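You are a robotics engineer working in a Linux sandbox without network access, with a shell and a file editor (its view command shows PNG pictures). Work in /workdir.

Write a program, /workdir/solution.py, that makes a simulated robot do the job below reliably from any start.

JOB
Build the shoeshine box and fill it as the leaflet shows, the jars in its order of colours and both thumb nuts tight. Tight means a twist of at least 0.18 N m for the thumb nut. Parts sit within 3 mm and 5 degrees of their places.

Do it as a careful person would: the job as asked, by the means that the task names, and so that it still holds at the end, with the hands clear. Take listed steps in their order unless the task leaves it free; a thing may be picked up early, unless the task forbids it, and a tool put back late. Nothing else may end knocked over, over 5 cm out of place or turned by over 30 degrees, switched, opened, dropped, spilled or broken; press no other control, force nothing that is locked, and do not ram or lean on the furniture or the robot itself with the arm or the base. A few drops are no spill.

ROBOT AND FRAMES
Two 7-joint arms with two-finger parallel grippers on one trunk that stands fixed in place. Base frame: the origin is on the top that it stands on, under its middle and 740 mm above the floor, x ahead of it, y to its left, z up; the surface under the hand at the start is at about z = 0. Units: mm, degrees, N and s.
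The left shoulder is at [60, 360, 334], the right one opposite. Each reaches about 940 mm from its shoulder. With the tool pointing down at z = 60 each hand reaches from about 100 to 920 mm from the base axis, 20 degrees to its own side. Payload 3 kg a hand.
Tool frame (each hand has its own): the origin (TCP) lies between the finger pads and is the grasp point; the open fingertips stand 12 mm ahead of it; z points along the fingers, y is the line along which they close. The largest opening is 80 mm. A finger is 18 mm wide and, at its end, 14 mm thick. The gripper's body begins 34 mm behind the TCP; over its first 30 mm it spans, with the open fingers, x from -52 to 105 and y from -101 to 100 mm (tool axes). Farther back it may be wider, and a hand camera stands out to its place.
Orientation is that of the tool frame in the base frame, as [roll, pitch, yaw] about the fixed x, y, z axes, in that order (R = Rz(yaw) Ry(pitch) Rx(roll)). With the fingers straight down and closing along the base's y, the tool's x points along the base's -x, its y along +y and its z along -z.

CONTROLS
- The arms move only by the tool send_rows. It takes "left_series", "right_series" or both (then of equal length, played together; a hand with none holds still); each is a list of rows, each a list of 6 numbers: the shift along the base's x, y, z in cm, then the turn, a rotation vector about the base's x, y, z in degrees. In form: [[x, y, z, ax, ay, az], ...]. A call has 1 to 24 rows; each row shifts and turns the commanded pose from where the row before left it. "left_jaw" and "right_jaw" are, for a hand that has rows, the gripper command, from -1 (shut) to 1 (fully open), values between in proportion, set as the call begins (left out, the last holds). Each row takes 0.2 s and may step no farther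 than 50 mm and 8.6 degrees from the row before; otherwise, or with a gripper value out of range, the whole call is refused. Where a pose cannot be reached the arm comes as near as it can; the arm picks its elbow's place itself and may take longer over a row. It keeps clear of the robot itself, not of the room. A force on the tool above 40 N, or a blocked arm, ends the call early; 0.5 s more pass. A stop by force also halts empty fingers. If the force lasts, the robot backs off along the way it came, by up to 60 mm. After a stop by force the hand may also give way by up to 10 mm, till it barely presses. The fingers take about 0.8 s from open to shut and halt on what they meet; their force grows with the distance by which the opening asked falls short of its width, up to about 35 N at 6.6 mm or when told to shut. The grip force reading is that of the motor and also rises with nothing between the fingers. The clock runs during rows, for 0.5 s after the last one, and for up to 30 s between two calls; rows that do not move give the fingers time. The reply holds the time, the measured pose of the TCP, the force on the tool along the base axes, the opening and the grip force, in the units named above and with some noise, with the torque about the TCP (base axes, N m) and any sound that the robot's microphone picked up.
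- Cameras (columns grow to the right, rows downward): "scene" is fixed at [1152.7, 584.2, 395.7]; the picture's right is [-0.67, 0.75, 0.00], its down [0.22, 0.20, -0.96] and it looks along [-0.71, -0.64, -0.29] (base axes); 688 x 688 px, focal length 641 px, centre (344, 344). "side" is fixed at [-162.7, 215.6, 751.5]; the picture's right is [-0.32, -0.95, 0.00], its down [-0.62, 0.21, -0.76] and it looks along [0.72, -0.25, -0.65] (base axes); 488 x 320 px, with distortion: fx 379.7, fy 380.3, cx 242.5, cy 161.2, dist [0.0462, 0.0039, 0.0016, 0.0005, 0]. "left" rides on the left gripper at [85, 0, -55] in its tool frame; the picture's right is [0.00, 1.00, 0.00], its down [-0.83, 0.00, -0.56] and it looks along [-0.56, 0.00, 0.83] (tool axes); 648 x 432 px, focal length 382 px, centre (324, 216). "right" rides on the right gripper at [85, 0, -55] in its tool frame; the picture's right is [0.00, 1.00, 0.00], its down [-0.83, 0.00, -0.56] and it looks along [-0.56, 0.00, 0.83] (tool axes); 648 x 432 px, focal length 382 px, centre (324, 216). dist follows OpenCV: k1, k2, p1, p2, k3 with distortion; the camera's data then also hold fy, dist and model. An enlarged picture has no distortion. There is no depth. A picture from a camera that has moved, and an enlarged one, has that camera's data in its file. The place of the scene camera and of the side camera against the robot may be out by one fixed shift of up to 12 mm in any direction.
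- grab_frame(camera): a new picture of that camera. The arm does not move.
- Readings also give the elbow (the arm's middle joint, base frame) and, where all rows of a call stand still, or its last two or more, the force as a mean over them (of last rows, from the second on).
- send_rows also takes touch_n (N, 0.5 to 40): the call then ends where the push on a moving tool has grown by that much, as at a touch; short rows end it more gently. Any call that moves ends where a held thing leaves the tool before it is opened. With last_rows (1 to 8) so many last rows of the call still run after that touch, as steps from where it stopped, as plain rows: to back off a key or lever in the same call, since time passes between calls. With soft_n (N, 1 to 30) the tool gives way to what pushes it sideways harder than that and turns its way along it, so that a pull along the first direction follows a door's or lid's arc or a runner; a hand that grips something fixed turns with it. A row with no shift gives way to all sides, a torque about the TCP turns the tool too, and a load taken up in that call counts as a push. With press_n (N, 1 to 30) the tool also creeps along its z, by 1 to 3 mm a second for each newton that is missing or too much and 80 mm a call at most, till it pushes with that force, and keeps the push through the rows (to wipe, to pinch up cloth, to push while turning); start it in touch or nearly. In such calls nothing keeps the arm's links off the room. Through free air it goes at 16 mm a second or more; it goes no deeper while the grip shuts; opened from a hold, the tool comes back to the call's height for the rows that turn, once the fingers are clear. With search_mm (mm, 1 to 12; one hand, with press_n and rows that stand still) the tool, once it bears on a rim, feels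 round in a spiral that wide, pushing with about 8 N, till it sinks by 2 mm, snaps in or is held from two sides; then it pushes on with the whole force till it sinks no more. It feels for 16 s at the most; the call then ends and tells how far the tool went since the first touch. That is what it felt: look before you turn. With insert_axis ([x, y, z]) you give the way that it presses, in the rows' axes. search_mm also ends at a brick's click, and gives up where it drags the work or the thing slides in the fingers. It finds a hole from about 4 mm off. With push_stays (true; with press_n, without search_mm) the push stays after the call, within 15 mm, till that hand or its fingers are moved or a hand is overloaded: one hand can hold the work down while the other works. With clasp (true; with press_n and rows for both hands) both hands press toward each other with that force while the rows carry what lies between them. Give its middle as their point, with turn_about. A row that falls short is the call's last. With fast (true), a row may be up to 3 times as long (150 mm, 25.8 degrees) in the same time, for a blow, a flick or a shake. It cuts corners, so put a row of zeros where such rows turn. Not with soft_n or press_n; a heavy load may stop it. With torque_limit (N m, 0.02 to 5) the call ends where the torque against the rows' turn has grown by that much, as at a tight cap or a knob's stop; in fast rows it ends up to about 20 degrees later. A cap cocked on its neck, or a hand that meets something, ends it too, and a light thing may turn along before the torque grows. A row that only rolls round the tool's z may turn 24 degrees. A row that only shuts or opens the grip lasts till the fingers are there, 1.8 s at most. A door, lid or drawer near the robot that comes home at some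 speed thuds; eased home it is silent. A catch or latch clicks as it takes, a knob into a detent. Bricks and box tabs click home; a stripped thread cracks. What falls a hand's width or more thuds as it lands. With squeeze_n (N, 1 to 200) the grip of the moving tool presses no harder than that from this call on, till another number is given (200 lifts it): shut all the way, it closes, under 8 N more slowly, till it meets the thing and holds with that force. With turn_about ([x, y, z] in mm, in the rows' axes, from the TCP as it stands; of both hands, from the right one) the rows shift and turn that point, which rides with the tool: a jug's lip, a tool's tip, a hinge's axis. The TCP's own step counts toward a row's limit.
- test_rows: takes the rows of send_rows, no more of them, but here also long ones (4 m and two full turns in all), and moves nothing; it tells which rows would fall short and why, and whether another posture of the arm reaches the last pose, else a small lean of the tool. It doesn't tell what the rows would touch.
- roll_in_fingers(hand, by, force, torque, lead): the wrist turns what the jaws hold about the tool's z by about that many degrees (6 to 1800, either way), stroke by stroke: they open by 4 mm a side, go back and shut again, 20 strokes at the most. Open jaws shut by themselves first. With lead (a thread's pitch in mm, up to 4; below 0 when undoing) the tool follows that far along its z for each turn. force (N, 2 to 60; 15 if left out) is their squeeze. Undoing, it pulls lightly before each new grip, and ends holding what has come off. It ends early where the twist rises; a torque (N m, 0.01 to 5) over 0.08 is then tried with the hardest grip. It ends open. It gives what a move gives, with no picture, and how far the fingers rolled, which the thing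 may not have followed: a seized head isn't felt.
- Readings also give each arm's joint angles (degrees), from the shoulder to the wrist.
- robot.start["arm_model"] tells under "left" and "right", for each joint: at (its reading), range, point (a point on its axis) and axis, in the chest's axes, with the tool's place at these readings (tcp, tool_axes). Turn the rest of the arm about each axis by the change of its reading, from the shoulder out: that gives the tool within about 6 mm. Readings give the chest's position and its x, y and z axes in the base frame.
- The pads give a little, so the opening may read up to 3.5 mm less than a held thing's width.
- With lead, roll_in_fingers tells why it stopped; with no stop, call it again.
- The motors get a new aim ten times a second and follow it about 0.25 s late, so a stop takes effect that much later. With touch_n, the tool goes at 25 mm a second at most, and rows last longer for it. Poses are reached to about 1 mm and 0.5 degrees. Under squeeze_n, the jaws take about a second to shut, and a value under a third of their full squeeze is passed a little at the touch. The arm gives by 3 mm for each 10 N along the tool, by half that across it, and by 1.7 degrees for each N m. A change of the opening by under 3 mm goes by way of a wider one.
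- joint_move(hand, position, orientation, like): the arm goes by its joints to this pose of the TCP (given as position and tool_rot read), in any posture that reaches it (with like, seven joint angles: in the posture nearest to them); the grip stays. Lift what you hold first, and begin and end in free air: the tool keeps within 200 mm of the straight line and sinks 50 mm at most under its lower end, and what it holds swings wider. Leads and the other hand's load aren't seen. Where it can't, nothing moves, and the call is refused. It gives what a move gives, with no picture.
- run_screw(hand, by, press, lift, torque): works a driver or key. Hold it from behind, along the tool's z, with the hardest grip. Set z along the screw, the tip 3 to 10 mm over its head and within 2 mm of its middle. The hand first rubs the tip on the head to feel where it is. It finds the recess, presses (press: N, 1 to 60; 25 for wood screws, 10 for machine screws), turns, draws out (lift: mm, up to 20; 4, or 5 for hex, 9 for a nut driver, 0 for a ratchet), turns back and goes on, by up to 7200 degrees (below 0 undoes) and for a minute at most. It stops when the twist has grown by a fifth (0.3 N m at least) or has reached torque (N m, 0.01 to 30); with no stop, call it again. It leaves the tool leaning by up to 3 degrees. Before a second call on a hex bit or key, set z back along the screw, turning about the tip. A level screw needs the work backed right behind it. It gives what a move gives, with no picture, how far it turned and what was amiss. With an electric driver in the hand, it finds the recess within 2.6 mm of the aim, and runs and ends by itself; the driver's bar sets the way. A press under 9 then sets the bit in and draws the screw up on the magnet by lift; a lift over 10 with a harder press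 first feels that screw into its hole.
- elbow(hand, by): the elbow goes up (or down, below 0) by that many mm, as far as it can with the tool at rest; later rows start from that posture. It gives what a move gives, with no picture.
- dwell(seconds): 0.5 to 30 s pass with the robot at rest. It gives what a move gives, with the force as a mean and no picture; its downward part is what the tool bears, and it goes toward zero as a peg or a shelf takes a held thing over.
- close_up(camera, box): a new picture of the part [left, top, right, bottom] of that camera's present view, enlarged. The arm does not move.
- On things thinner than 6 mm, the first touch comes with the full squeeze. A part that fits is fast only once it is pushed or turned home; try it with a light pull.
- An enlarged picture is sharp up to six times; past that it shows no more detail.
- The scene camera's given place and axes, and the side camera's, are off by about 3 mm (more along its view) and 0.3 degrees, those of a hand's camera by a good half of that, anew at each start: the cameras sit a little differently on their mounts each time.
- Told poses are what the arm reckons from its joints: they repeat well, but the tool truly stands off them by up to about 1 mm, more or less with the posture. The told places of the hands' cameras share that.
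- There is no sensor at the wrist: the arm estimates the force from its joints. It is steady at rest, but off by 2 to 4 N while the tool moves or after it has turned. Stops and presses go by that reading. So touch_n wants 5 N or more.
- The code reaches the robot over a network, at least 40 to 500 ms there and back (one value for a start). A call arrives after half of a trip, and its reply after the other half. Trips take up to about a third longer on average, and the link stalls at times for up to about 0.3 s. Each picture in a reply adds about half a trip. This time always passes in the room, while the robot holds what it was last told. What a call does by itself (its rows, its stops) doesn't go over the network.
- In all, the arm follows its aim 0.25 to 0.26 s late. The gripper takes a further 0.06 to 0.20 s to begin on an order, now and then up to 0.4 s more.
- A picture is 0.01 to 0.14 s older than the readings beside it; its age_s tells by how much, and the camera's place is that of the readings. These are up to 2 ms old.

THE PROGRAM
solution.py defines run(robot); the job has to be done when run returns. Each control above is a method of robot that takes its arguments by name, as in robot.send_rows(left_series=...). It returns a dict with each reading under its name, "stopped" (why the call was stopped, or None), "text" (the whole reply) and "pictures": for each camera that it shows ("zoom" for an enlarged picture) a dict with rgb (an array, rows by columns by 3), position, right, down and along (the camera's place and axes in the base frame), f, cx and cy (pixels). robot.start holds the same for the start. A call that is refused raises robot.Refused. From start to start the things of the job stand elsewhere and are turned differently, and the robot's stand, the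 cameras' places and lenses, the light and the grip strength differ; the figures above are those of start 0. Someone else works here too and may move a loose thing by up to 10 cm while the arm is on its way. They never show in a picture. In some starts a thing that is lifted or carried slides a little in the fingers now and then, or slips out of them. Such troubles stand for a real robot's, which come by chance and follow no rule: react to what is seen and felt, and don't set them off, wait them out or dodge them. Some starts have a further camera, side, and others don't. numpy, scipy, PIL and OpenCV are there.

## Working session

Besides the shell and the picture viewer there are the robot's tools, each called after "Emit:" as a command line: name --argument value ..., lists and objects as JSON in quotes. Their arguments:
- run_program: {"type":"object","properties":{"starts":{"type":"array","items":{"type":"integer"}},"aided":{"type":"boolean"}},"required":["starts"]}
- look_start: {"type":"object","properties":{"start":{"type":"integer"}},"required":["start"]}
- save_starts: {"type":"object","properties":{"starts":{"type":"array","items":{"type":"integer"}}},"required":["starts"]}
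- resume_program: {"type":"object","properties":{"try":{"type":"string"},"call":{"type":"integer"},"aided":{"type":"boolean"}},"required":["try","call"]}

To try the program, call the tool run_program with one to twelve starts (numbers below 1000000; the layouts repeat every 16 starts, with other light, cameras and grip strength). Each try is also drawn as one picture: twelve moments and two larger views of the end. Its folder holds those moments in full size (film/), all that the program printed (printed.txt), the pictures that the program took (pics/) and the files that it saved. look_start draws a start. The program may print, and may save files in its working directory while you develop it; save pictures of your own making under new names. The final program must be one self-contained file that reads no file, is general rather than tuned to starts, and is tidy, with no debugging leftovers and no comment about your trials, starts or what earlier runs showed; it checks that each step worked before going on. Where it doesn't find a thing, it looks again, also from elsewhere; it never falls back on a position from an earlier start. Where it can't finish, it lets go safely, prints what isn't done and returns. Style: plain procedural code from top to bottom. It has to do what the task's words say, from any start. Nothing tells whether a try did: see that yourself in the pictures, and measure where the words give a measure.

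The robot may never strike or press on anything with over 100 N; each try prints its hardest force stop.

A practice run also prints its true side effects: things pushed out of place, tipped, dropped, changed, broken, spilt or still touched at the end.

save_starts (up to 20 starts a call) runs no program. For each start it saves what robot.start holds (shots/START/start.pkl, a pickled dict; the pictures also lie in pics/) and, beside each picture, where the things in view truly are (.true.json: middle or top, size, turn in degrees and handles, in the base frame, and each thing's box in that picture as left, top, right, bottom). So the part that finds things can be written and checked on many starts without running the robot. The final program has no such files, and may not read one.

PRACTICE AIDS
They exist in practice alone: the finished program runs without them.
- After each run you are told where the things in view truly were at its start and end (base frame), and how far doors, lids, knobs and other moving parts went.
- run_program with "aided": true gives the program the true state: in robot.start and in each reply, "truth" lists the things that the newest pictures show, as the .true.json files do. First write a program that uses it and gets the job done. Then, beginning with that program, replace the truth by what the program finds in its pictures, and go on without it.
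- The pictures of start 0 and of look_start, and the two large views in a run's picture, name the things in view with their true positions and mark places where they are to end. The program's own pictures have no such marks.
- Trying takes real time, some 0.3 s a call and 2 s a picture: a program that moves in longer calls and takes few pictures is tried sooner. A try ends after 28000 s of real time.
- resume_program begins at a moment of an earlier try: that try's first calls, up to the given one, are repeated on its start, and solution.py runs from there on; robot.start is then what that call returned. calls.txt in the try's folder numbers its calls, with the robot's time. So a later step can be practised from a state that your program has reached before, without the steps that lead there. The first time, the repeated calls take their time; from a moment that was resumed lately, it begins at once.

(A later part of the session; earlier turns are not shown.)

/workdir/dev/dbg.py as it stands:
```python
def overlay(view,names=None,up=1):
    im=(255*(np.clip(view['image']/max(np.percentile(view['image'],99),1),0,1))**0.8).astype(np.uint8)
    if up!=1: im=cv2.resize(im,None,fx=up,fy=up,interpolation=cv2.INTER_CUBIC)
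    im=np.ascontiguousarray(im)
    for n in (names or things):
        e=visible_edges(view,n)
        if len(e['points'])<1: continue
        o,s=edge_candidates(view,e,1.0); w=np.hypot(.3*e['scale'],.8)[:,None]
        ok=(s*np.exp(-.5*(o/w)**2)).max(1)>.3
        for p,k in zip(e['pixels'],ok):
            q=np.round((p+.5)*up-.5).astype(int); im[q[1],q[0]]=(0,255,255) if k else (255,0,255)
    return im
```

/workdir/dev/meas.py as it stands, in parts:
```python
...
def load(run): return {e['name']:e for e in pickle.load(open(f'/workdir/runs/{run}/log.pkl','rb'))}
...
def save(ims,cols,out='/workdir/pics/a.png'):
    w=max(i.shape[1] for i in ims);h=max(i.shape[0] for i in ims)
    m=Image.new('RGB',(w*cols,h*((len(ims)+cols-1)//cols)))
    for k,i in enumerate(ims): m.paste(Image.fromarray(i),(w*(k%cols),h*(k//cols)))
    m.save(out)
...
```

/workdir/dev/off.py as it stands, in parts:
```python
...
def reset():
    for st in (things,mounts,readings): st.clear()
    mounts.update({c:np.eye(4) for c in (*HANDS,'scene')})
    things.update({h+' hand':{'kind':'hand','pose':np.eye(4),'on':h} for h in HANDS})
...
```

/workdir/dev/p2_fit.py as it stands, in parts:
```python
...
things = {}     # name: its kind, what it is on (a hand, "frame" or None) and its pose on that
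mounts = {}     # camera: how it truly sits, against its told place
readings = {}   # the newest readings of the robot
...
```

View /workdir/runs/009_start0/film.png

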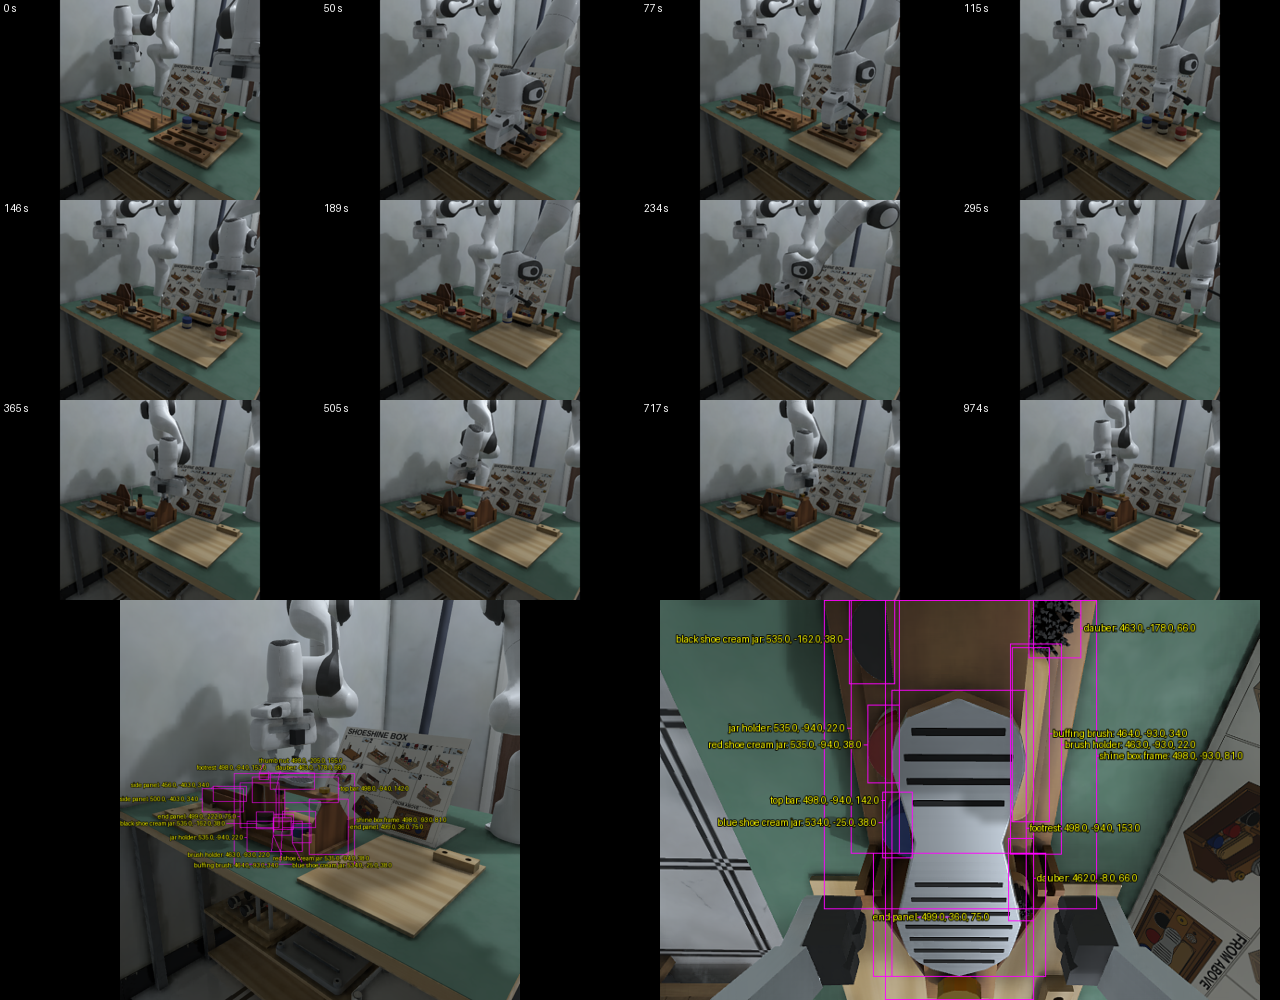

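```bash
cd /workdir; sed -i 's/stopped in row \([0-9]*\) ([a-z]* hand): the force on the tool changed.*/touch row \1/' runs/009_start0/printed.txt; grep -v '^    #' runs/009_start0/printed.txt | grep -v '^   fit[0-9]* $' | cut -c1-260
```

```text
[True, True]
frame 0.51 [500.2 -93.2   1.5] 90.0
leaflet 0.91 [299.   12.9   1.8] 88.1
jar holder 0.76 [620.9 217.4   8.8] 89.2
brush holder 0.85 [535.  218.5   8. ] 89.2
black jar 0.78 [451.8 219.9   7.4] -0.1
red jar 0.49 [453.  305.5   6. ] 0.3
blue jar 0.84 [450.7 134.4   7.3] 13.0
brush 0.73 [371.4 161.3  12.2] 89.1
first dauber 0.66 [369.5 331.6   8.1] 0.1
second dauber 0.63 [368.6 276.2   8.3] 0.3
top bar 0.84 [ 558.9 -403.9   18.6] 90.2
footrest 0.84 [ 636.1 -448.5   12.6] 90.3
first nut 0.75 [ 636.1 -289.5    8.3] 0.7
second nut 0.72 [ 636.3 -341.7    8.2] 0.0
first end panel 0.71 [ 366.1 -403.3    7.3] 89.9
second end panel 0.59 [ 410.2 -403.5    8.4] 89.8
first side panel 0.55 [ 578.8 -414.1   13. ] 90.0
second side panel 0.47 [ 579.7 -342.4    9.3] 90.0
== jar holder after call 13
   fit0 jar holder d[ 0.7 -0.7 -0.2  0.   0.1  0. ] s0.14 [0.91]
   fit1 jar holder d[ 0.2 -0.  -0.1 -0.   0.   0. ] s0.11 [0.92]
   fit2 jar holder d[-0.1 -0.5  0.5 -0.1 -0.1 -0. ] s0.17 [0.92]
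   fit3 jar holder d[-0.3 -0.1  0.1  0.   0.1  0. ] s0.17 [0.91]; frame d[-0.4 -0.4  0.   0.  -0.   0.1] s1.39 [0.74]
   fit5 jar holder d[-0.4 -0.4  0.3  0.  -0.1 -0. ] s0.12 [0.9, 0.88]; frame d[ 1.1 -0.4  0.3  0.   0.1 -0.1] s0.23 [0.99, 0.77]
  seated [ 0.26 -0.8   0.3  -0.14  0.1  -0.1 ]
   fit6 jar holder d[ 0.3  0.1 -0.   0.3  0.1  0.1] s0.33 [0.95]; frame d[-0.2 -0.1 -0.1  0.   0.   0. ] s0.31 [0.99]
  placed [-0.56 -0.07  0.05 -0.04 -0.04 -0.05]
== brush holder after call 34
   fit7 brush holder d[ 0.7 -0.8  0.4 -0.   0.2  0. ] s0.16 [0.95]
   fit8 brush holder d[ 0.3  0.  -0.2 -0.  -0.   0. ] s0.16 [0.86]
   fit9 brush holder d[-0.5 -0.7  0.4  0.1  0.1 -0.2] s0.28 [0.82]
   fit10 brush holder d[ 1.4  0.  -0.5 -0.2 -0.8 -0.4] s0.27 [0.83]; frame d[-0.2 -0.1  0.  -0.  -0.  -0. ] s0.95 [0.9]
   fit12 brush holder d[-0.5 -0.3 -2.9  0.2 -1.6  0.5] s0.12 [0.91, 0.9]; frame d[ 0.3 -0.3 -0.3 -0.   0.1  0.1] s0.13 [0.98, 0.82]
  seated [ 0.17 -0.22 -0.7  -0.21 -0.01  0.06]
   fit13 brush holder d[-0.2 -0.   0.5 -0.2 -0.2  0.2] s0.18 [0.94]; frame d[-0.2 -0.2  0.3  0.2 -0.1 -0.1] s0.11 [0.92]
  placed [-0.43 -0.16 -0.28 -0.18  0.05  0.15]
== black jar after call 62
   fit14 black jar d[ 0.7 -1.1  1.3  0.1 -0.1 -0.1] s0.33 [0.87]
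   fit15 black jar d[ 0.1  0.1 -0.3  0.  -0.   0. ] s0.20 [0.91]
   fit16 black jar d[-0.1 -1.1  0.7  0.3  0.5 -0. ] s0.31 [0.81]
   fit17 black jar d[ 0.4 -0.6  0.2 -0.1  0.  -0. ] s0.30 [0.81]; frame d[-0.7  0.3 -0.2 -0.   0.  -0.1] s0.22 [0.82]
   fit19 black jar d[-0.   0.1  0.2 -0.2  0.1 -0. ] s0.19 [0.84, 0.84]; frame d[ 0.7  0.2 -0.1  0.  -0.  -0. ] s0.10 [0.87, 0.82]
  seated [ 1.08 -0.06  0.94 -0.05  0.08 -0.01]
   fit20 black jar d[-0.1  0.4 -0.7  0.4 -0.2 -0. ] s0.40 [0.89]; frame d[-0.3 -0.2 -0.1  0.  -0.1 -0. ] s0.11 [0.82]
  placed [-0.17 -0.68  0.14  0.43 -0.15 -0.05]
== red jar after call 82
   fit21 red jar d[ 1.4 -0.8  2.6 -0.  -0.   0.2] s0.32 [0.84]
   fit22 red jar d[ 0.1  0.   0.1 -0.  -0.   0. ] s0.21 [0.83]
   fit23 red jar d[ 0.8 -0.3  0.7  0.1  0.1 -0. ] s0.36 [0.8]
   fit24 red jar d[-0.6  0.2  0.1  0.   0.5 -0. ] s0.38 [0.82]; frame d[-0.4  0.   0.3  0.  -0.   0. ] s0.18 [0.85]
   fit26 red jar d[-0.6 -0.7 -0.8  0.2 -0.1  0. ] s0.19 [0.82, 0.82]; frame d[ 0.9 -0.  -0.2  0.  -0.   0.1] s0.09 [0.94, 0.81]
  seated [ 1.   -0.25  0.24 -0.24 -0.07  0.21]
   fit27 red jar d[-0.2  0.1  0.4  0.1 -0.   0. ] s0.40 [0.88]; frame d[-0.2  0.   0.   0.   0.1  0. ] s0.09 [0.82]
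  placed [-0.35 -0.94  0.62  0.02  0.2   0.22]
== blue jar after call 102
   fit28 blue jar d[ 1.4 -0.9  1.7  0.1 -0.  -0.3] s0.32 [0.89]
   fit29 blue jar d[ 0.1 -0.2 -0.1  0.   0.  -0. ] s0.21 [0.88]
   fit30 blue jar d[ 0.2 -0.3 -0.2  0.1  0.1 -0. ] s0.29 [0.78]
   fit31 blue jar d[ 0.2  0.1  0.1 -0.1  0.1 -0. ] s0.31 [0.81]; frame d[-0.5  0.   0.6 -0.1  0.   0.1] s0.14 [0.82]
   fit33 blue jar d[-0.3 -0.3 -0.3 -0.  -0.1  0. ] s0.19 [0.83, 0.84]; frame d[ 0.2 -0.1 -0.2 -0.   0.1 -0. ] s0.09 [0.81, 0.8]
  seated [1.12 0.3  0.26 0.36 0.18 0.52]
   fit34 blue jar d[ 0.1  0.5  0.7 -0.1  0.3 -0. ] s0.39 [0.9]; frame d[ 0.4 -0.  -0.2  0.1 -0.1  0. ] s0.07 [0.79]
  placed [ 0.52  0.06  0.93  0.06 -0.02  0.5 ]
== brush after call 130
   fit35 brush d[ 1.   2.2  1.4 -0.   0.1  0.2] s0.40 [0.91]
   fit36 brush d[-0.4 -0.1 -0.4 -0.   0.   0.1] s0.27 [0.82]
   fit37 brush d[-0.3 -0.3  0.7  0.2  0.9  0.1] s0.80 [0.72]
   fit38 brush d[ 0.5 -0.4 -0.2  0.2 -0.4  0.2] s0.40 [0.83]; frame d[-0.5  0.1 -0.5 -0.1 -0.1 -0.1] s0.13 [0.74]
   fit40 brush d[ 0.6  0.1  0.  -0.2 -0.5  0.2] s0.24 [0.82, 0.62]; frame d[ 0.8 -0.1  0.2  0.1  0.   0.1] s0.09 [0.91, 0.8]
  seated [ 0.96  0.18  5.13  0.04 -0.12 -0.02]
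   fit41 brush d[ 0.7 -0.4 -0.2  0.2  1.  -0.1] s0.39 [0.92]; frame d[-0.2  0.3 -0.   0.1  0.1 -0.1] s0.08 [0.77]
  placed [ 1.46 -0.9   4.82  0.05  0.92 -0.12]
== second dauber after call 157
   fit42 second dauber d[-1.3 -2.   0.7 -0.   0.  -0.1] s1.39 [0.74]
   fit43 second dauber d[ 0.1 -0.1 -0.  -0.1  0.  -0. ] s0.69 [0.81]
   fit44 second dauber d[-1.9 -0.3 -1.1  0.5 -0.2 -0. ] s1.19 [0.79]
   fit45 second dauber d[-0.4  0.3 -0.3  0.1  0.8  0. ] s1.17 [0.88]; frame d[-0.8 -0.3  0.5 -0.1 -0.1  0. ] s0.09 [0.76]
   fit47 second dauber d[ 1.5  0.2  2.3 -0.   0.6  0. ] s0.92 [0.82, 0.82]; frame d[ 0.3 -0.   0.1  0.   0.1  0. ] s0.06 [0.8, 0.83]
  seated [-0.04 -0.43  1.59 -0.14  0.09  0.25]
   fit48 second dauber d[-0.  -0.4 -0.2 -0.3  0.5 -0. ] s0.81 [0.87]; frame d[ 0.1 -0.1 -0.3 -0.  -0.1 -0. ] s0.07 [0.76]
  placed [-0.34  0.3   1.31  0.2   0.79  0.24]
== first dauber after call 184
   fit49 first dauber d[-0.9 -1.5  1.  -0.   0.  -0.3] s1.51 [0.73]
   fit50 first dauber d[-0.1 -0.5 -0.  -0.   0.   0. ] s0.67 [0.8]
   fit51 first dauber d[-1.4 -0.2 -1.   0.4  0.  -0. ] s1.19 [0.82]
   fit52 first dauber d[-0.7  0.1 -1.7 -0.6  2.1  0. ] s1.20 [0.85]; frame d[-0.5  0.5 -0.6  0.1 -0.2 -0. ] s0.15 [0.8]
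   fit54 first dauber d[ 2.5 -0.4 -0.2 -0.2 -1.1 -0. ] s0.48 [0.84, 0.89]; frame d[ 0.2 -0.2 -0.1  0.   0.1 -0. ] s0.14 [0.86, 0.81]
  seated [ 0.76  0.14  1.78  0.04 -0.24  0.17]
   fit55 first dauber d[-0.5 -0.  -0.3 -0.1  0.3  0. ] s0.81 [0.86]; frame d[ 0.3 -0.1 -0.   0.1  0.   0. ] s0.16 [0.87]
  placed [ 0.22 -0.24  1.37  0.1   0.02  0.17]
== first end panel after call 214
   fit56 first end panel d[ 2.   1.   1.6 -0.   0.1  0.2] s0.70 [0.86]
   fit57 first end panel d[-0.3  0.1 -0.1 -0.   0.   0. ] s0.41 [0.86]
   fit58 first end panel d[-0.1 -0.1  0.1  0.1  0.1 -0.2] s0.77 [0.94]
   fit59 first end panel d[ 1.1  0.2  1.6 -0.1  0.   0.3] s0.95 [0.79]; frame d[-0.3  2.4  0.8 -0.3 -0.2 -0.1] s0.18 [0.8]
   fit61 first end panel d[-2.2  1.2 -1.6  0.2 -0.1 -0.4] s0.22 [0.75, 0.82]; frame d[-0.2 -0.5 -0.4 -0.1  0.   0. ] s0.13 [0.83, 0.81]
  seated [ 0.38  0.41  0.46 -0.1  -0.02  0.17]
   fit62 first end panel d[ 1.4  0.2  1.2 -0.   0.4  0.1] s0.70 [0.8]; frame d[ 0.1  0.3 -0.  -0.   0.  -0. ] s0.13 [0.83]
  placed [ 0.46  0.88  1.71 -0.36 -0.1   0.17]
== second end panel after call 248
   fit63 second end panel d[ 1.9  0.2  0.8 -0.2  0.   0.4] s0.70 [0.82]
   fit64 second end panel d[-0.3  0.5 -0.2  0.1  0.   0. ] s0.45 [0.78]
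   fit65 second end panel d[-0.6 -0.1  0.5  0.3  0.3 -0.1] s0.84 [0.92]
   fit66 second end panel d[-0.7 -0.4  0.2  0.3  0.  -0.3] s0.79 [0.74]; frame d[-2.4 -2.4  0.1  0.1  0.2 -0.1] s0.17 [0.79]
   fit68 second end panel d[ 0.1 -0.6 -0.  -0.3 -0.4  0.3] s0.20 [0.81, 0.86]; frame d[ 0.3 -0.1  0.4 -0.  -0.  -0. ] s0.13 [0.82, 0.78]
  seated [ 0.63  0.19  0.18 -0.16 -0.11  0.19]
   fit69 second end panel d[ 0.4 -0.2  0.2  0.2  0.2  0.1] s0.68 [0.72]; frame d[-0.  -0.3  0.2  0.   0.   0. ] s0.14 [0.81]
  placed [ 0.01 -0.89  0.32  0.08 -0.03  0.31]
== first side panel after call 275
   fit70 first side panel d[-4.5 -0.6 -0.9  0.  -0.   1. ] s2.66 [0.27]
   fit71 first side panel d[-0.9 -0.2 -0.   0.  -0.  -0.9] s0.97 [0.54]
   fit72 first side panel d[ 0.  -0.2  0.5  0.2 -1.2 -0.1] s1.50 [0.5]
   fit73 first side panel d[-0.  -0.1 -0.1  0.1  0.1  0.3] s1.50 [0.72]; frame d[ 0.   2.8 -0.3  0.   0.   0.1] s0.13 [0.74]
   fit75 first side panel d[ 1.2 -0.1 -0.3  0.1 -1.1 -0.1] s0.53 [0.52, 0.15]; frame d[ 0.2 -0.6 -0.6  0.1  0.1 -0.2] s0.10 [0.84, 0.81]
  seated [ 0.29  0.2  -4.14 -0.07 -0.21 -0.07]
   fit76 first side panel d[ 0.6  1.2  0.2 -1.   0.4 -1. ] s0.96 [0.29]; frame d[ 0.3  0.1  0.7 -0.  -0.   0.1] s0.12 [0.85]
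  placed [-0.37 -1.24 -3.97  0.84 -0.37 -0.92]
== second side panel after call 303
   fit77 second side panel d[-0.7 -1.5 -1.7  0.   0.   0.1] s2.66 [0.49]
   fit78 second side panel d[-0.1  0.  -0.   0.   0.  -0.1] s1.47 [0.52]
   fit79 second side panel d[ 0.  -0.5 -0.3  0.4  0.5 -0.2] s1.50 [0.5]
   fit80 second side panel d[ 0.3  0.5  1.2 -0.5 -2.4  0.7] s1.50 [0.56]; frame d[-0.2 -0.1  0.1 -0.  -0.   0.1] s0.12 [0.82]
   fit82 second side panel d[-1.1  0.3 -1.  -0.4 -0.2 -0.1] s0.47 [0.61, 0.2]; frame d[ 0.   0.2  0.2  0.  -0.1  0. ] s0.12 [0.86, 0.78]
  seated [ 0.1  -0.46 -4.56 -0.   -0.15 -0.03]
   fit83 second side panel d[ 0.   0.6  0.  -0.2  0.1 -0.6] s0.97 [0.24]; frame d[-0.2 -0.1 -0.2 -0.  -0.   0. ] s0.13 [0.87]
  placed [-0.37 -0.3  -4.32  0.56 -0.11 -0.56]
== top bar after call 329
   fit84 top bar d[ 0.9  0.6 -1.1  0.  -0.3 -0.2] s0.28 [0.95]
   fit85 top bar d[ 0.2 -0.2  0.2 -0.  -0.  -0. ] s0.27 [0.95]
   fit86 top bar d[-0.2  0.7  0.2 -0.1  0.3  0. ] s0.60 [0.97]
   fit87 top bar d[-0.1 -0.1 -0.6  0.  -0.1 -0.1] s0.55 [0.91]; frame d[ 0.1  0.6 -0.9 -0.1  0.1  0.1] s0.20 [0.74]
   fit89 top bar d[-1.   0.3 -0.4 -0.4 -0.2  0. ] s0.25 [0.89, 0.97]; frame d[ 0.1 -0.7  0.5 -0.1  0.  -0.1] s0.16 [0.71, 0.83]
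  seated [-0.35  0.13  6.49 -0.52  0.08 -0.25]
   fit90 top bar d[ 1.3  0.4 -5.  -0.  -0.1 -0.1] s0.32 [0.95]; frame d[-0.4  0.1 -0.1 -0.  -0.1  0. ] s0.12 [0.67]
  placed [-1.13  0.1   1.79  0.12 -0.03  0.19]
== first nut after call 364
   fit91 first nut d[ 1.2  0.7  0.6  0.  -0.  -0.2] s0.81 [0.85]
   fit92 first nut d[ 0.1  0.2 -0.1  0.  -0.  -0. ] s0.46 [0.87]
   fit93 first nut d[ 0.3 -0.6  0.1  0.1 -0.5 -0.1] s0.69 [0.88]
   fit94 first nut d[-0.   0.3 -2.  -0.   0.2  0.1] s0.71 [0.91]; frame d[ 0.6  0.3 -0.8 -0.1 -0.2  0. ] s0.20 [0.68]
   fit96 first nut d[ 0.2 -0.   0.3  0.2  0.2 -0.1] s0.30 [0.9, 0.56]; frame d[ 0.3  0.1 -0.   0.  -0.1 -0. ] s0.18 [0.7, 0.73]
  seated [ 0.05 -0.27  8.05  0.05 -0.1   0.1 ]
time_s: 610.0
left_position: [400.4, 499.4, 380.2]
left_tool_rot: [180.0, 0.3, 149.8]
left_ft_force: [5.9, 2.2, 3.0]
left_mean force: [5.79, 2.22, 2.98]
left_moment: [-0.49, 0.8, -0.07]
left_gripper_width: 36.2
left_finger_force: 0.0
left_joint angles: [-43.2, -36.1, 17.7, 144.2, 11.2, 70.8, -62.7]
left_elbow: [-11.8, 257.9, 635.9]
right_position: [498.7, 19.4, 167.7]
right_tool_rot: [-179.7, 1.1, 114.6]
right_ft_force: [3.2, 0.8, -3.8]
right_mean force: [3.3, 1.14, -3.89]
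right_moment: [-0.07, 0.41, 0.37]
right_gripper_width: 40.6
right_finger_force: 0.1
right_joint angles: [42.9, 18.3, -1.9, 120.1, -0.6, 42.2, 107.0]
right_elbow: [191.9, -241.2, 607.9]
chest position: [0.1, 0.1, 334.1]
chest axes: [[1.0, 0.0, 0.0], [0.0, 1.0, 0.0], [0.0, 0.0, 1.0]]
fingers rolled: 1040.0
strokes: 7
time_s: 673.2
left_position: [400.4, 499.4, 380.2]
left_tool_rot: [180.0, 0.3, 149.8]
left_ft_force: [6.5, 0.4, 1.0]
left_mean force: [6.55, 0.25, 0.93]
left_moment: [-0.32, 0.72, -0.08]
left_gripper_width: 36.2
left_finger_force: 0.0
left_joint angles: [-43.1, -36.1, 17.6, 144.2, 11.2, 70.8, -62.6]
left_elbow: [-13.0, 258.0, 635.9]
right_position: [498.2, 19.8, 163.4]
right_tool_rot: [-179.3, 1.1, 113.5]
right_ft_force: [2.9, 0.7, -3.3]
right_mean force: [2.56, 0.59, -3.67]
right_moment: [-0.12, 0.3, 0.4]
right_gripper_width: 40.6
right_finger_force: 0.2
right_joint angles: [40.7, 18.9, 0.4, 119.9, -1.4, 42.2, 108.6]
right_elbow: [196.1, -242.1, 606.0]
chest position: [0.1, 0.1, 334.1]
chest axes: [[1.0, 0.0, 0.0], [0.0, 1.0, 0.0], [0.0, 0.0, 1.0]]
fingers rolled: 900.0
strokes: 6
time_s: 716.8
left_position: [400.4, 499.4, 380.2]
left_tool_rot: [180.0, 0.3, 149.8]
left_ft_force: [5.1, 1.3, 1.5]
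left_mean force: [5.11, 1.26, 1.54]
left_moment: [-0.47, 0.62, -0.05]
left_gripper_width: 36.2
left_finger_force: 0.0
left_joint angles: [-43.0, -36.1, 17.6, 144.2, 11.1, 70.8, -62.6]
left_elbow: [-13.0, 258.0, 635.9]
right_position: [498.2, 18.8, 162.4]
right_tool_rot: [-180.0, -1.7, -93.7]
right_ft_force: [-0.2, -0.9, -2.7]
right_mean force: [-0.17, -1.0, -2.41]
right_moment: [0.09, 0.02, 0.19]
right_gripper_width: 40.6
right_finger_force: 0.0
right_joint angles: [18.6, 20.6, 23.0, 119.6, -13.3, 43.2, -36.1]
right_elbow: [221.9, -271.0, 602.9]
chest position: [0.1, 0.1, 334.1]
chest axes: [[1.0, 0.0, 0.0], [0.0, 1.0, 0.0], [0.0, 0.0, 1.0]]
fingers rolled: 250.0
strokes: 5
stopped: the twist at the wrist rose to the torque asked for
   fit97 first nut d[ 0.5  1.1  0.4 -0.5  0.9 -0.1] s0.56 [0.8]; frame d[ 0.1  0.9  0.2  0.  -0.   0.4] s0.21 [0.73]
  placed [ 0.18 -0.35 -0.22  0.62  0.7  11.24]
== second nut after call 389
   fit98 second nut d[ 0.9  0.4  0.7  0.  -0.   0.1] s0.81 [0.86]
   fit99 second nut d[ 0.2  0.2 -0.  -0.  -0.  -0. ] s0.46 [0.85]
   fit100 second nut d[-0.3  0.4 -0.1 -0.1  0.1  0.1] s0.70 [0.88]
   fit101 second nut d[-0.3  0.5  0.  -0.1  0.1  0. ] s0.69 [0.86]; frame d[ 0.1 -0.3 -0.  -0.1  0.1 -0. ] s0.13 [0.65]
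   fit103 second nut d[ 1.3 -0.2  1.   0.1 -0.1  0.7] s0.31 [0.85, 0.63]; frame d[ 0.   0.1  0.2  0.  -0.1  0. ] s0.13 [0.65, 0.69]
  seated [ 0.04 -0.46  7.43  0.18  0.41 -0.04]
time_s: 812.8
left_position: [400.3, 499.4, 380.2]
left_tool_rot: [180.0, 0.3, 149.8]
left_ft_force: [6.3, 1.4, 0.8]
left_mean force: [6.31, 1.5, 0.78]
left_moment: [-0.35, 0.82, -0.13]
left_gripper_width: 36.2
left_finger_force: 0.0
left_joint angles: [-42.9, -36.1, 17.5, 144.2, 11.1, 70.8, -62.5]
left_elbow: [-12.9, 258.9, 636.0]
right_position: [499.6, -204.4, 165.8]
right_tool_rot: [179.8, 0.3, 103.5]
right_ft_force: [4.8, 2.6, -0.8]
right_mean force: [4.69, 2.75, -0.81]
right_moment: [-0.49, 0.43, 0.02]
right_gripper_width: 40.6
right_finger_force: 0.0
right_joint angles: [10.4, 2.5, 9.0, 143.8, -1.3, 33.6, 97.0]
right_elbow: [150.9, -329.8, 646.0]
chest position: [0.1, 0.1, 334.1]
chest axes: [[1.0, 0.0, 0.0], [0.0, 1.0, 0.0], [0.0, 0.0, 1.0]]
fingers rolled: 1050.0
strokes: 7
time_s: 875.4
left_position: [400.4, 499.4, 380.2]
left_tool_rot: [180.0, 0.3, 149.8]
left_ft_force: [5.8, 3.3, 2.3]
left_mean force: [5.77, 3.35, 2.34]
left_moment: [-0.66, 0.8, -0.04]
left_gripper_width: 36.2
left_finger_force: 0.1
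left_joint angles: [-42.8, -36.1, 17.4, 144.2, 11.0, 70.8, -62.5]
left_elbow: [-12.9, 258.9, 636.0]
right_position: [499.1, -204.5, 162.8]
right_tool_rot: [-179.6, 0.6, 103.2]
right_ft_force: [4.0, 1.3, -1.3]
right_mean force: [4.11, 1.44, -1.1]
right_moment: [-0.21, 0.56, 0.28]
right_gripper_width: 40.6
right_finger_force: 0.0
right_joint angles: [12.3, 3.1, 7.2, 143.5, -1.7, 34.0, 97.8]
right_elbow: [154.1, -329.0, 645.1]
chest position: [0.1, 0.1, 334.1]
chest axes: [[1.0, 0.0, 0.0], [0.0, 1.0, 0.0], [0.0, 0.0, 1.0]]
fingers rolled: 900.0
strokes: 6
time_s: 936.6
left_position: [400.4, 499.4, 380.2]
left_tool_rot: [180.0, 0.3, 149.8]
left_ft_force: [7.0, 2.9, 0.1]
left_mean force: [6.86, 2.8, 0.14]
left_moment: [-0.6, 0.9, -0.17]
left_gripper_width: 36.2
left_finger_force: 0.1
left_joint angles: [-42.8, -36.1, 17.4, 144.2, 11.0, 70.8, -62.4]
left_elbow: [-12.9, 258.9, 636.0]
right_position: [498.1, -204.9, 160.7]
right_tool_rot: [-179.7, 0.3, 142.1]
right_ft_force: [3.6, 2.2, -0.9]
right_mean force: [3.64, 1.83, -0.77]
right_moment: [-0.42, 0.31, 0.05]
right_gripper_width: 40.6
right_finger_force: 0.0
right_joint angles: [11.5, 3.1, 8.0, 144.0, -1.6, 33.0, 58.7]
right_elbow: [154.1, -329.0, 645.1]
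chest position: [0.1, 0.1, 334.1]
chest axes: [[1.0, 0.0, 0.0], [0.0, 1.0, 0.0], [0.0, 0.0, 1.0]]
fingers rolled: 561.0
strokes: 7
stopped: the twist at the wrist rose to the torque asked for
   fit104 second nut d[-2.8 -0.   1.5 -0.1 -0.4 -0. ] s0.55 [0.75]; frame d[ 1.1 -0.3 -0.3 -0.4  0.1 -0.2] s0.19 [0.83]
  placed [   0.38   -0.72    1.07    0.46    0.49 -112.66]
== footrest after call 420
   fit105 footrest d[-2.1 -0.7 -0.2  0.3  0.5 -1.3] s0.19 [0.92]
   fit106 footrest d[-0.1 -0.  -0.   0.1  0.1 -0.1] s0.17 [0.94]
   fit107 footrest d[-0.6 -0.1 -0.3  0.1  0.4 -0.1] s0.36 [0.93]
   fit108 footrest d[-0.4  0.2 -0.1 -0.   0.1 -0.2] s0.37 [0.93]; frame d[-2.7  0.6 -0.1  0.3 -0.1 -0.1] s0.18 [0.59]
   fit110 footrest d[ 1.2  0.2 -0.4 -0.2 -0.7  0.1] s0.16 [0.93, 0.77]; frame d[ 0.  -0.1 -1.1 -0.1  0.1 -0. ] s0.19 [0.71, 0.72]
  seated [-0.03 -0.13  2.79  0.1   0.08  0.12]
   fit111 footrest d[-0.2 -0.3 -0.2  0.3  0.9 -0.1] s0.27 [0.92]; frame d[ 0.   0.4  1.4  0.1 -0.1  0.1] s0.14 [0.63]
  placed [-0.31 -0.26  2.47  0.37  0.8   0.05]
```

```bash
cd /workdir/dev; export OMP_NUM_THREADS=1 OPENBLAS_NUM_THREADS=1
cat >> off.py <<'E'
import copy
def thaw(v):
    v=dict(v); v['image']=cv2.GaussianBlur(cv2.imdecode(v['jpg'],1).astype(np.float32),(0,0),0.7); return v
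_L={}
def entry(run,k,when='after'):
    if run not in _L: _L.clear(); _L[run]=pickle.load(open(glob.glob(f'../runs/{run}/log.pkl')[0],'rb'))
    e=_L[run]['log'][k]; reset(); t,m=copy.deepcopy(e[when]); things.clear(); things.update(t); mounts.update(m); readings.update(e['readings'])
    return [thaw(v) for v in e['views']],e
E
cat > show.py <<'E'
exec(open('/workdir/dev/off.py').read())
ims=[]
for a in sys.argv[1:]:
    if '_' in a: run=a; continue
    k,*w=a.split(':'); V,e=entry(run,int(k))
    for v in ([V[int(w[0])]] if w else V):
        im=overlay(v); ims.append(im[:432,:648] if v['camera']!='scene' else im[128:560,20:668])
save(ims,2 if len(ims)<=6 else 3)
E
python3 show.py 009_start0 47 40 89; grep -A14 'fit89' ../runs/009_start0/printed.txt | cut -c1-150
```

```text
   fit89 top bar d[-1.   0.3 -0.4 -0.4 -0.2  0. ] s0.25 [0.89, 0.97]; frame d[ 0.1 -0.7  0.5 -0.1  0.  -0.1] s0.16 [0.71, 0.83]
    #352 509s send r1  [ 499.5 -114.7  178.3] [179.4 -20.  -89.8] F [ 1.9  0.4 -1.7] w 43.8 
    #353 510s send r1  [ 499.4 -115.   178.7] [179.5 -19.9 -89.9] F [ 2.6 -0.2 -0.7] w 43.8 
    #354 510s send r1  [ 499.2 -115.1  179.5] [179.5 -19.9 -89.9] F [ 1.7  1.1 -0.5] w 43.8 
    #355 511s send r1  [ 500.  -114.5  179. ] [179.4 -20.  -89.4] F [ 2.1  0.  -2.7] w 43.8 
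    #356 512s send r1  [ 499.9 -114.6  179. ] [179.5 -20.  -89.4] F [ 2.6  0.2 -2.2] w 43.8 
    #357 513s send r1  [ 499.2 -115.3  179.1] [179.5 -20.  -89.9] F [ 0.5 -0.1 -1.9] w 43.8 
    #358 514s send r1  [ 500.  -114.6  178.8] [179.5 -20.  -89.9] F [ 0.2 -0.6 -0.7] w 43.8 
    #359 514s send r1  [ 499.8 -114.7  178.5] [-179.8  -20.1  -90.1] F [-0.2  0.6 -0.6] w 43.8 
    #360 515s send r1  [ 499.1 -114.9  179.2] [179.5 -20.1 -89.9] F [-0.3 -0.3 -0.7] w 43.8 
    #361 519s send r17 {'touch_n': 10} [ 499.2 -114.7  155.5] [179.5 -20.5 -90. ] F [1.  1.8 0.5] w 43.8 STOP touch row 15
  seated [-0.35  0.13  6.49 -0.52  0.08 -0.25]
    #362 520s send r2 {'right_jaw': 0.5} [ 499.2 -114.8  155.6] [179.5 -19.8 -89.5] F [ 1.2  1.  -1.5] w 59.8 
    #363 522s send r6  [ 498.7 -114.8  200.8] [179.5 -19.8 -89.5] F [ 0.2 -0.1 -0.3] w 59.8 
   fit90 top bar d[ 1.3  0.4 -5.  -0.  -0.1 -0.1] s0.32 [0.95]; frame d[-0.4  0.1 -0.1 -0.  -0.1  0. ] s0.12 [0.67]
```

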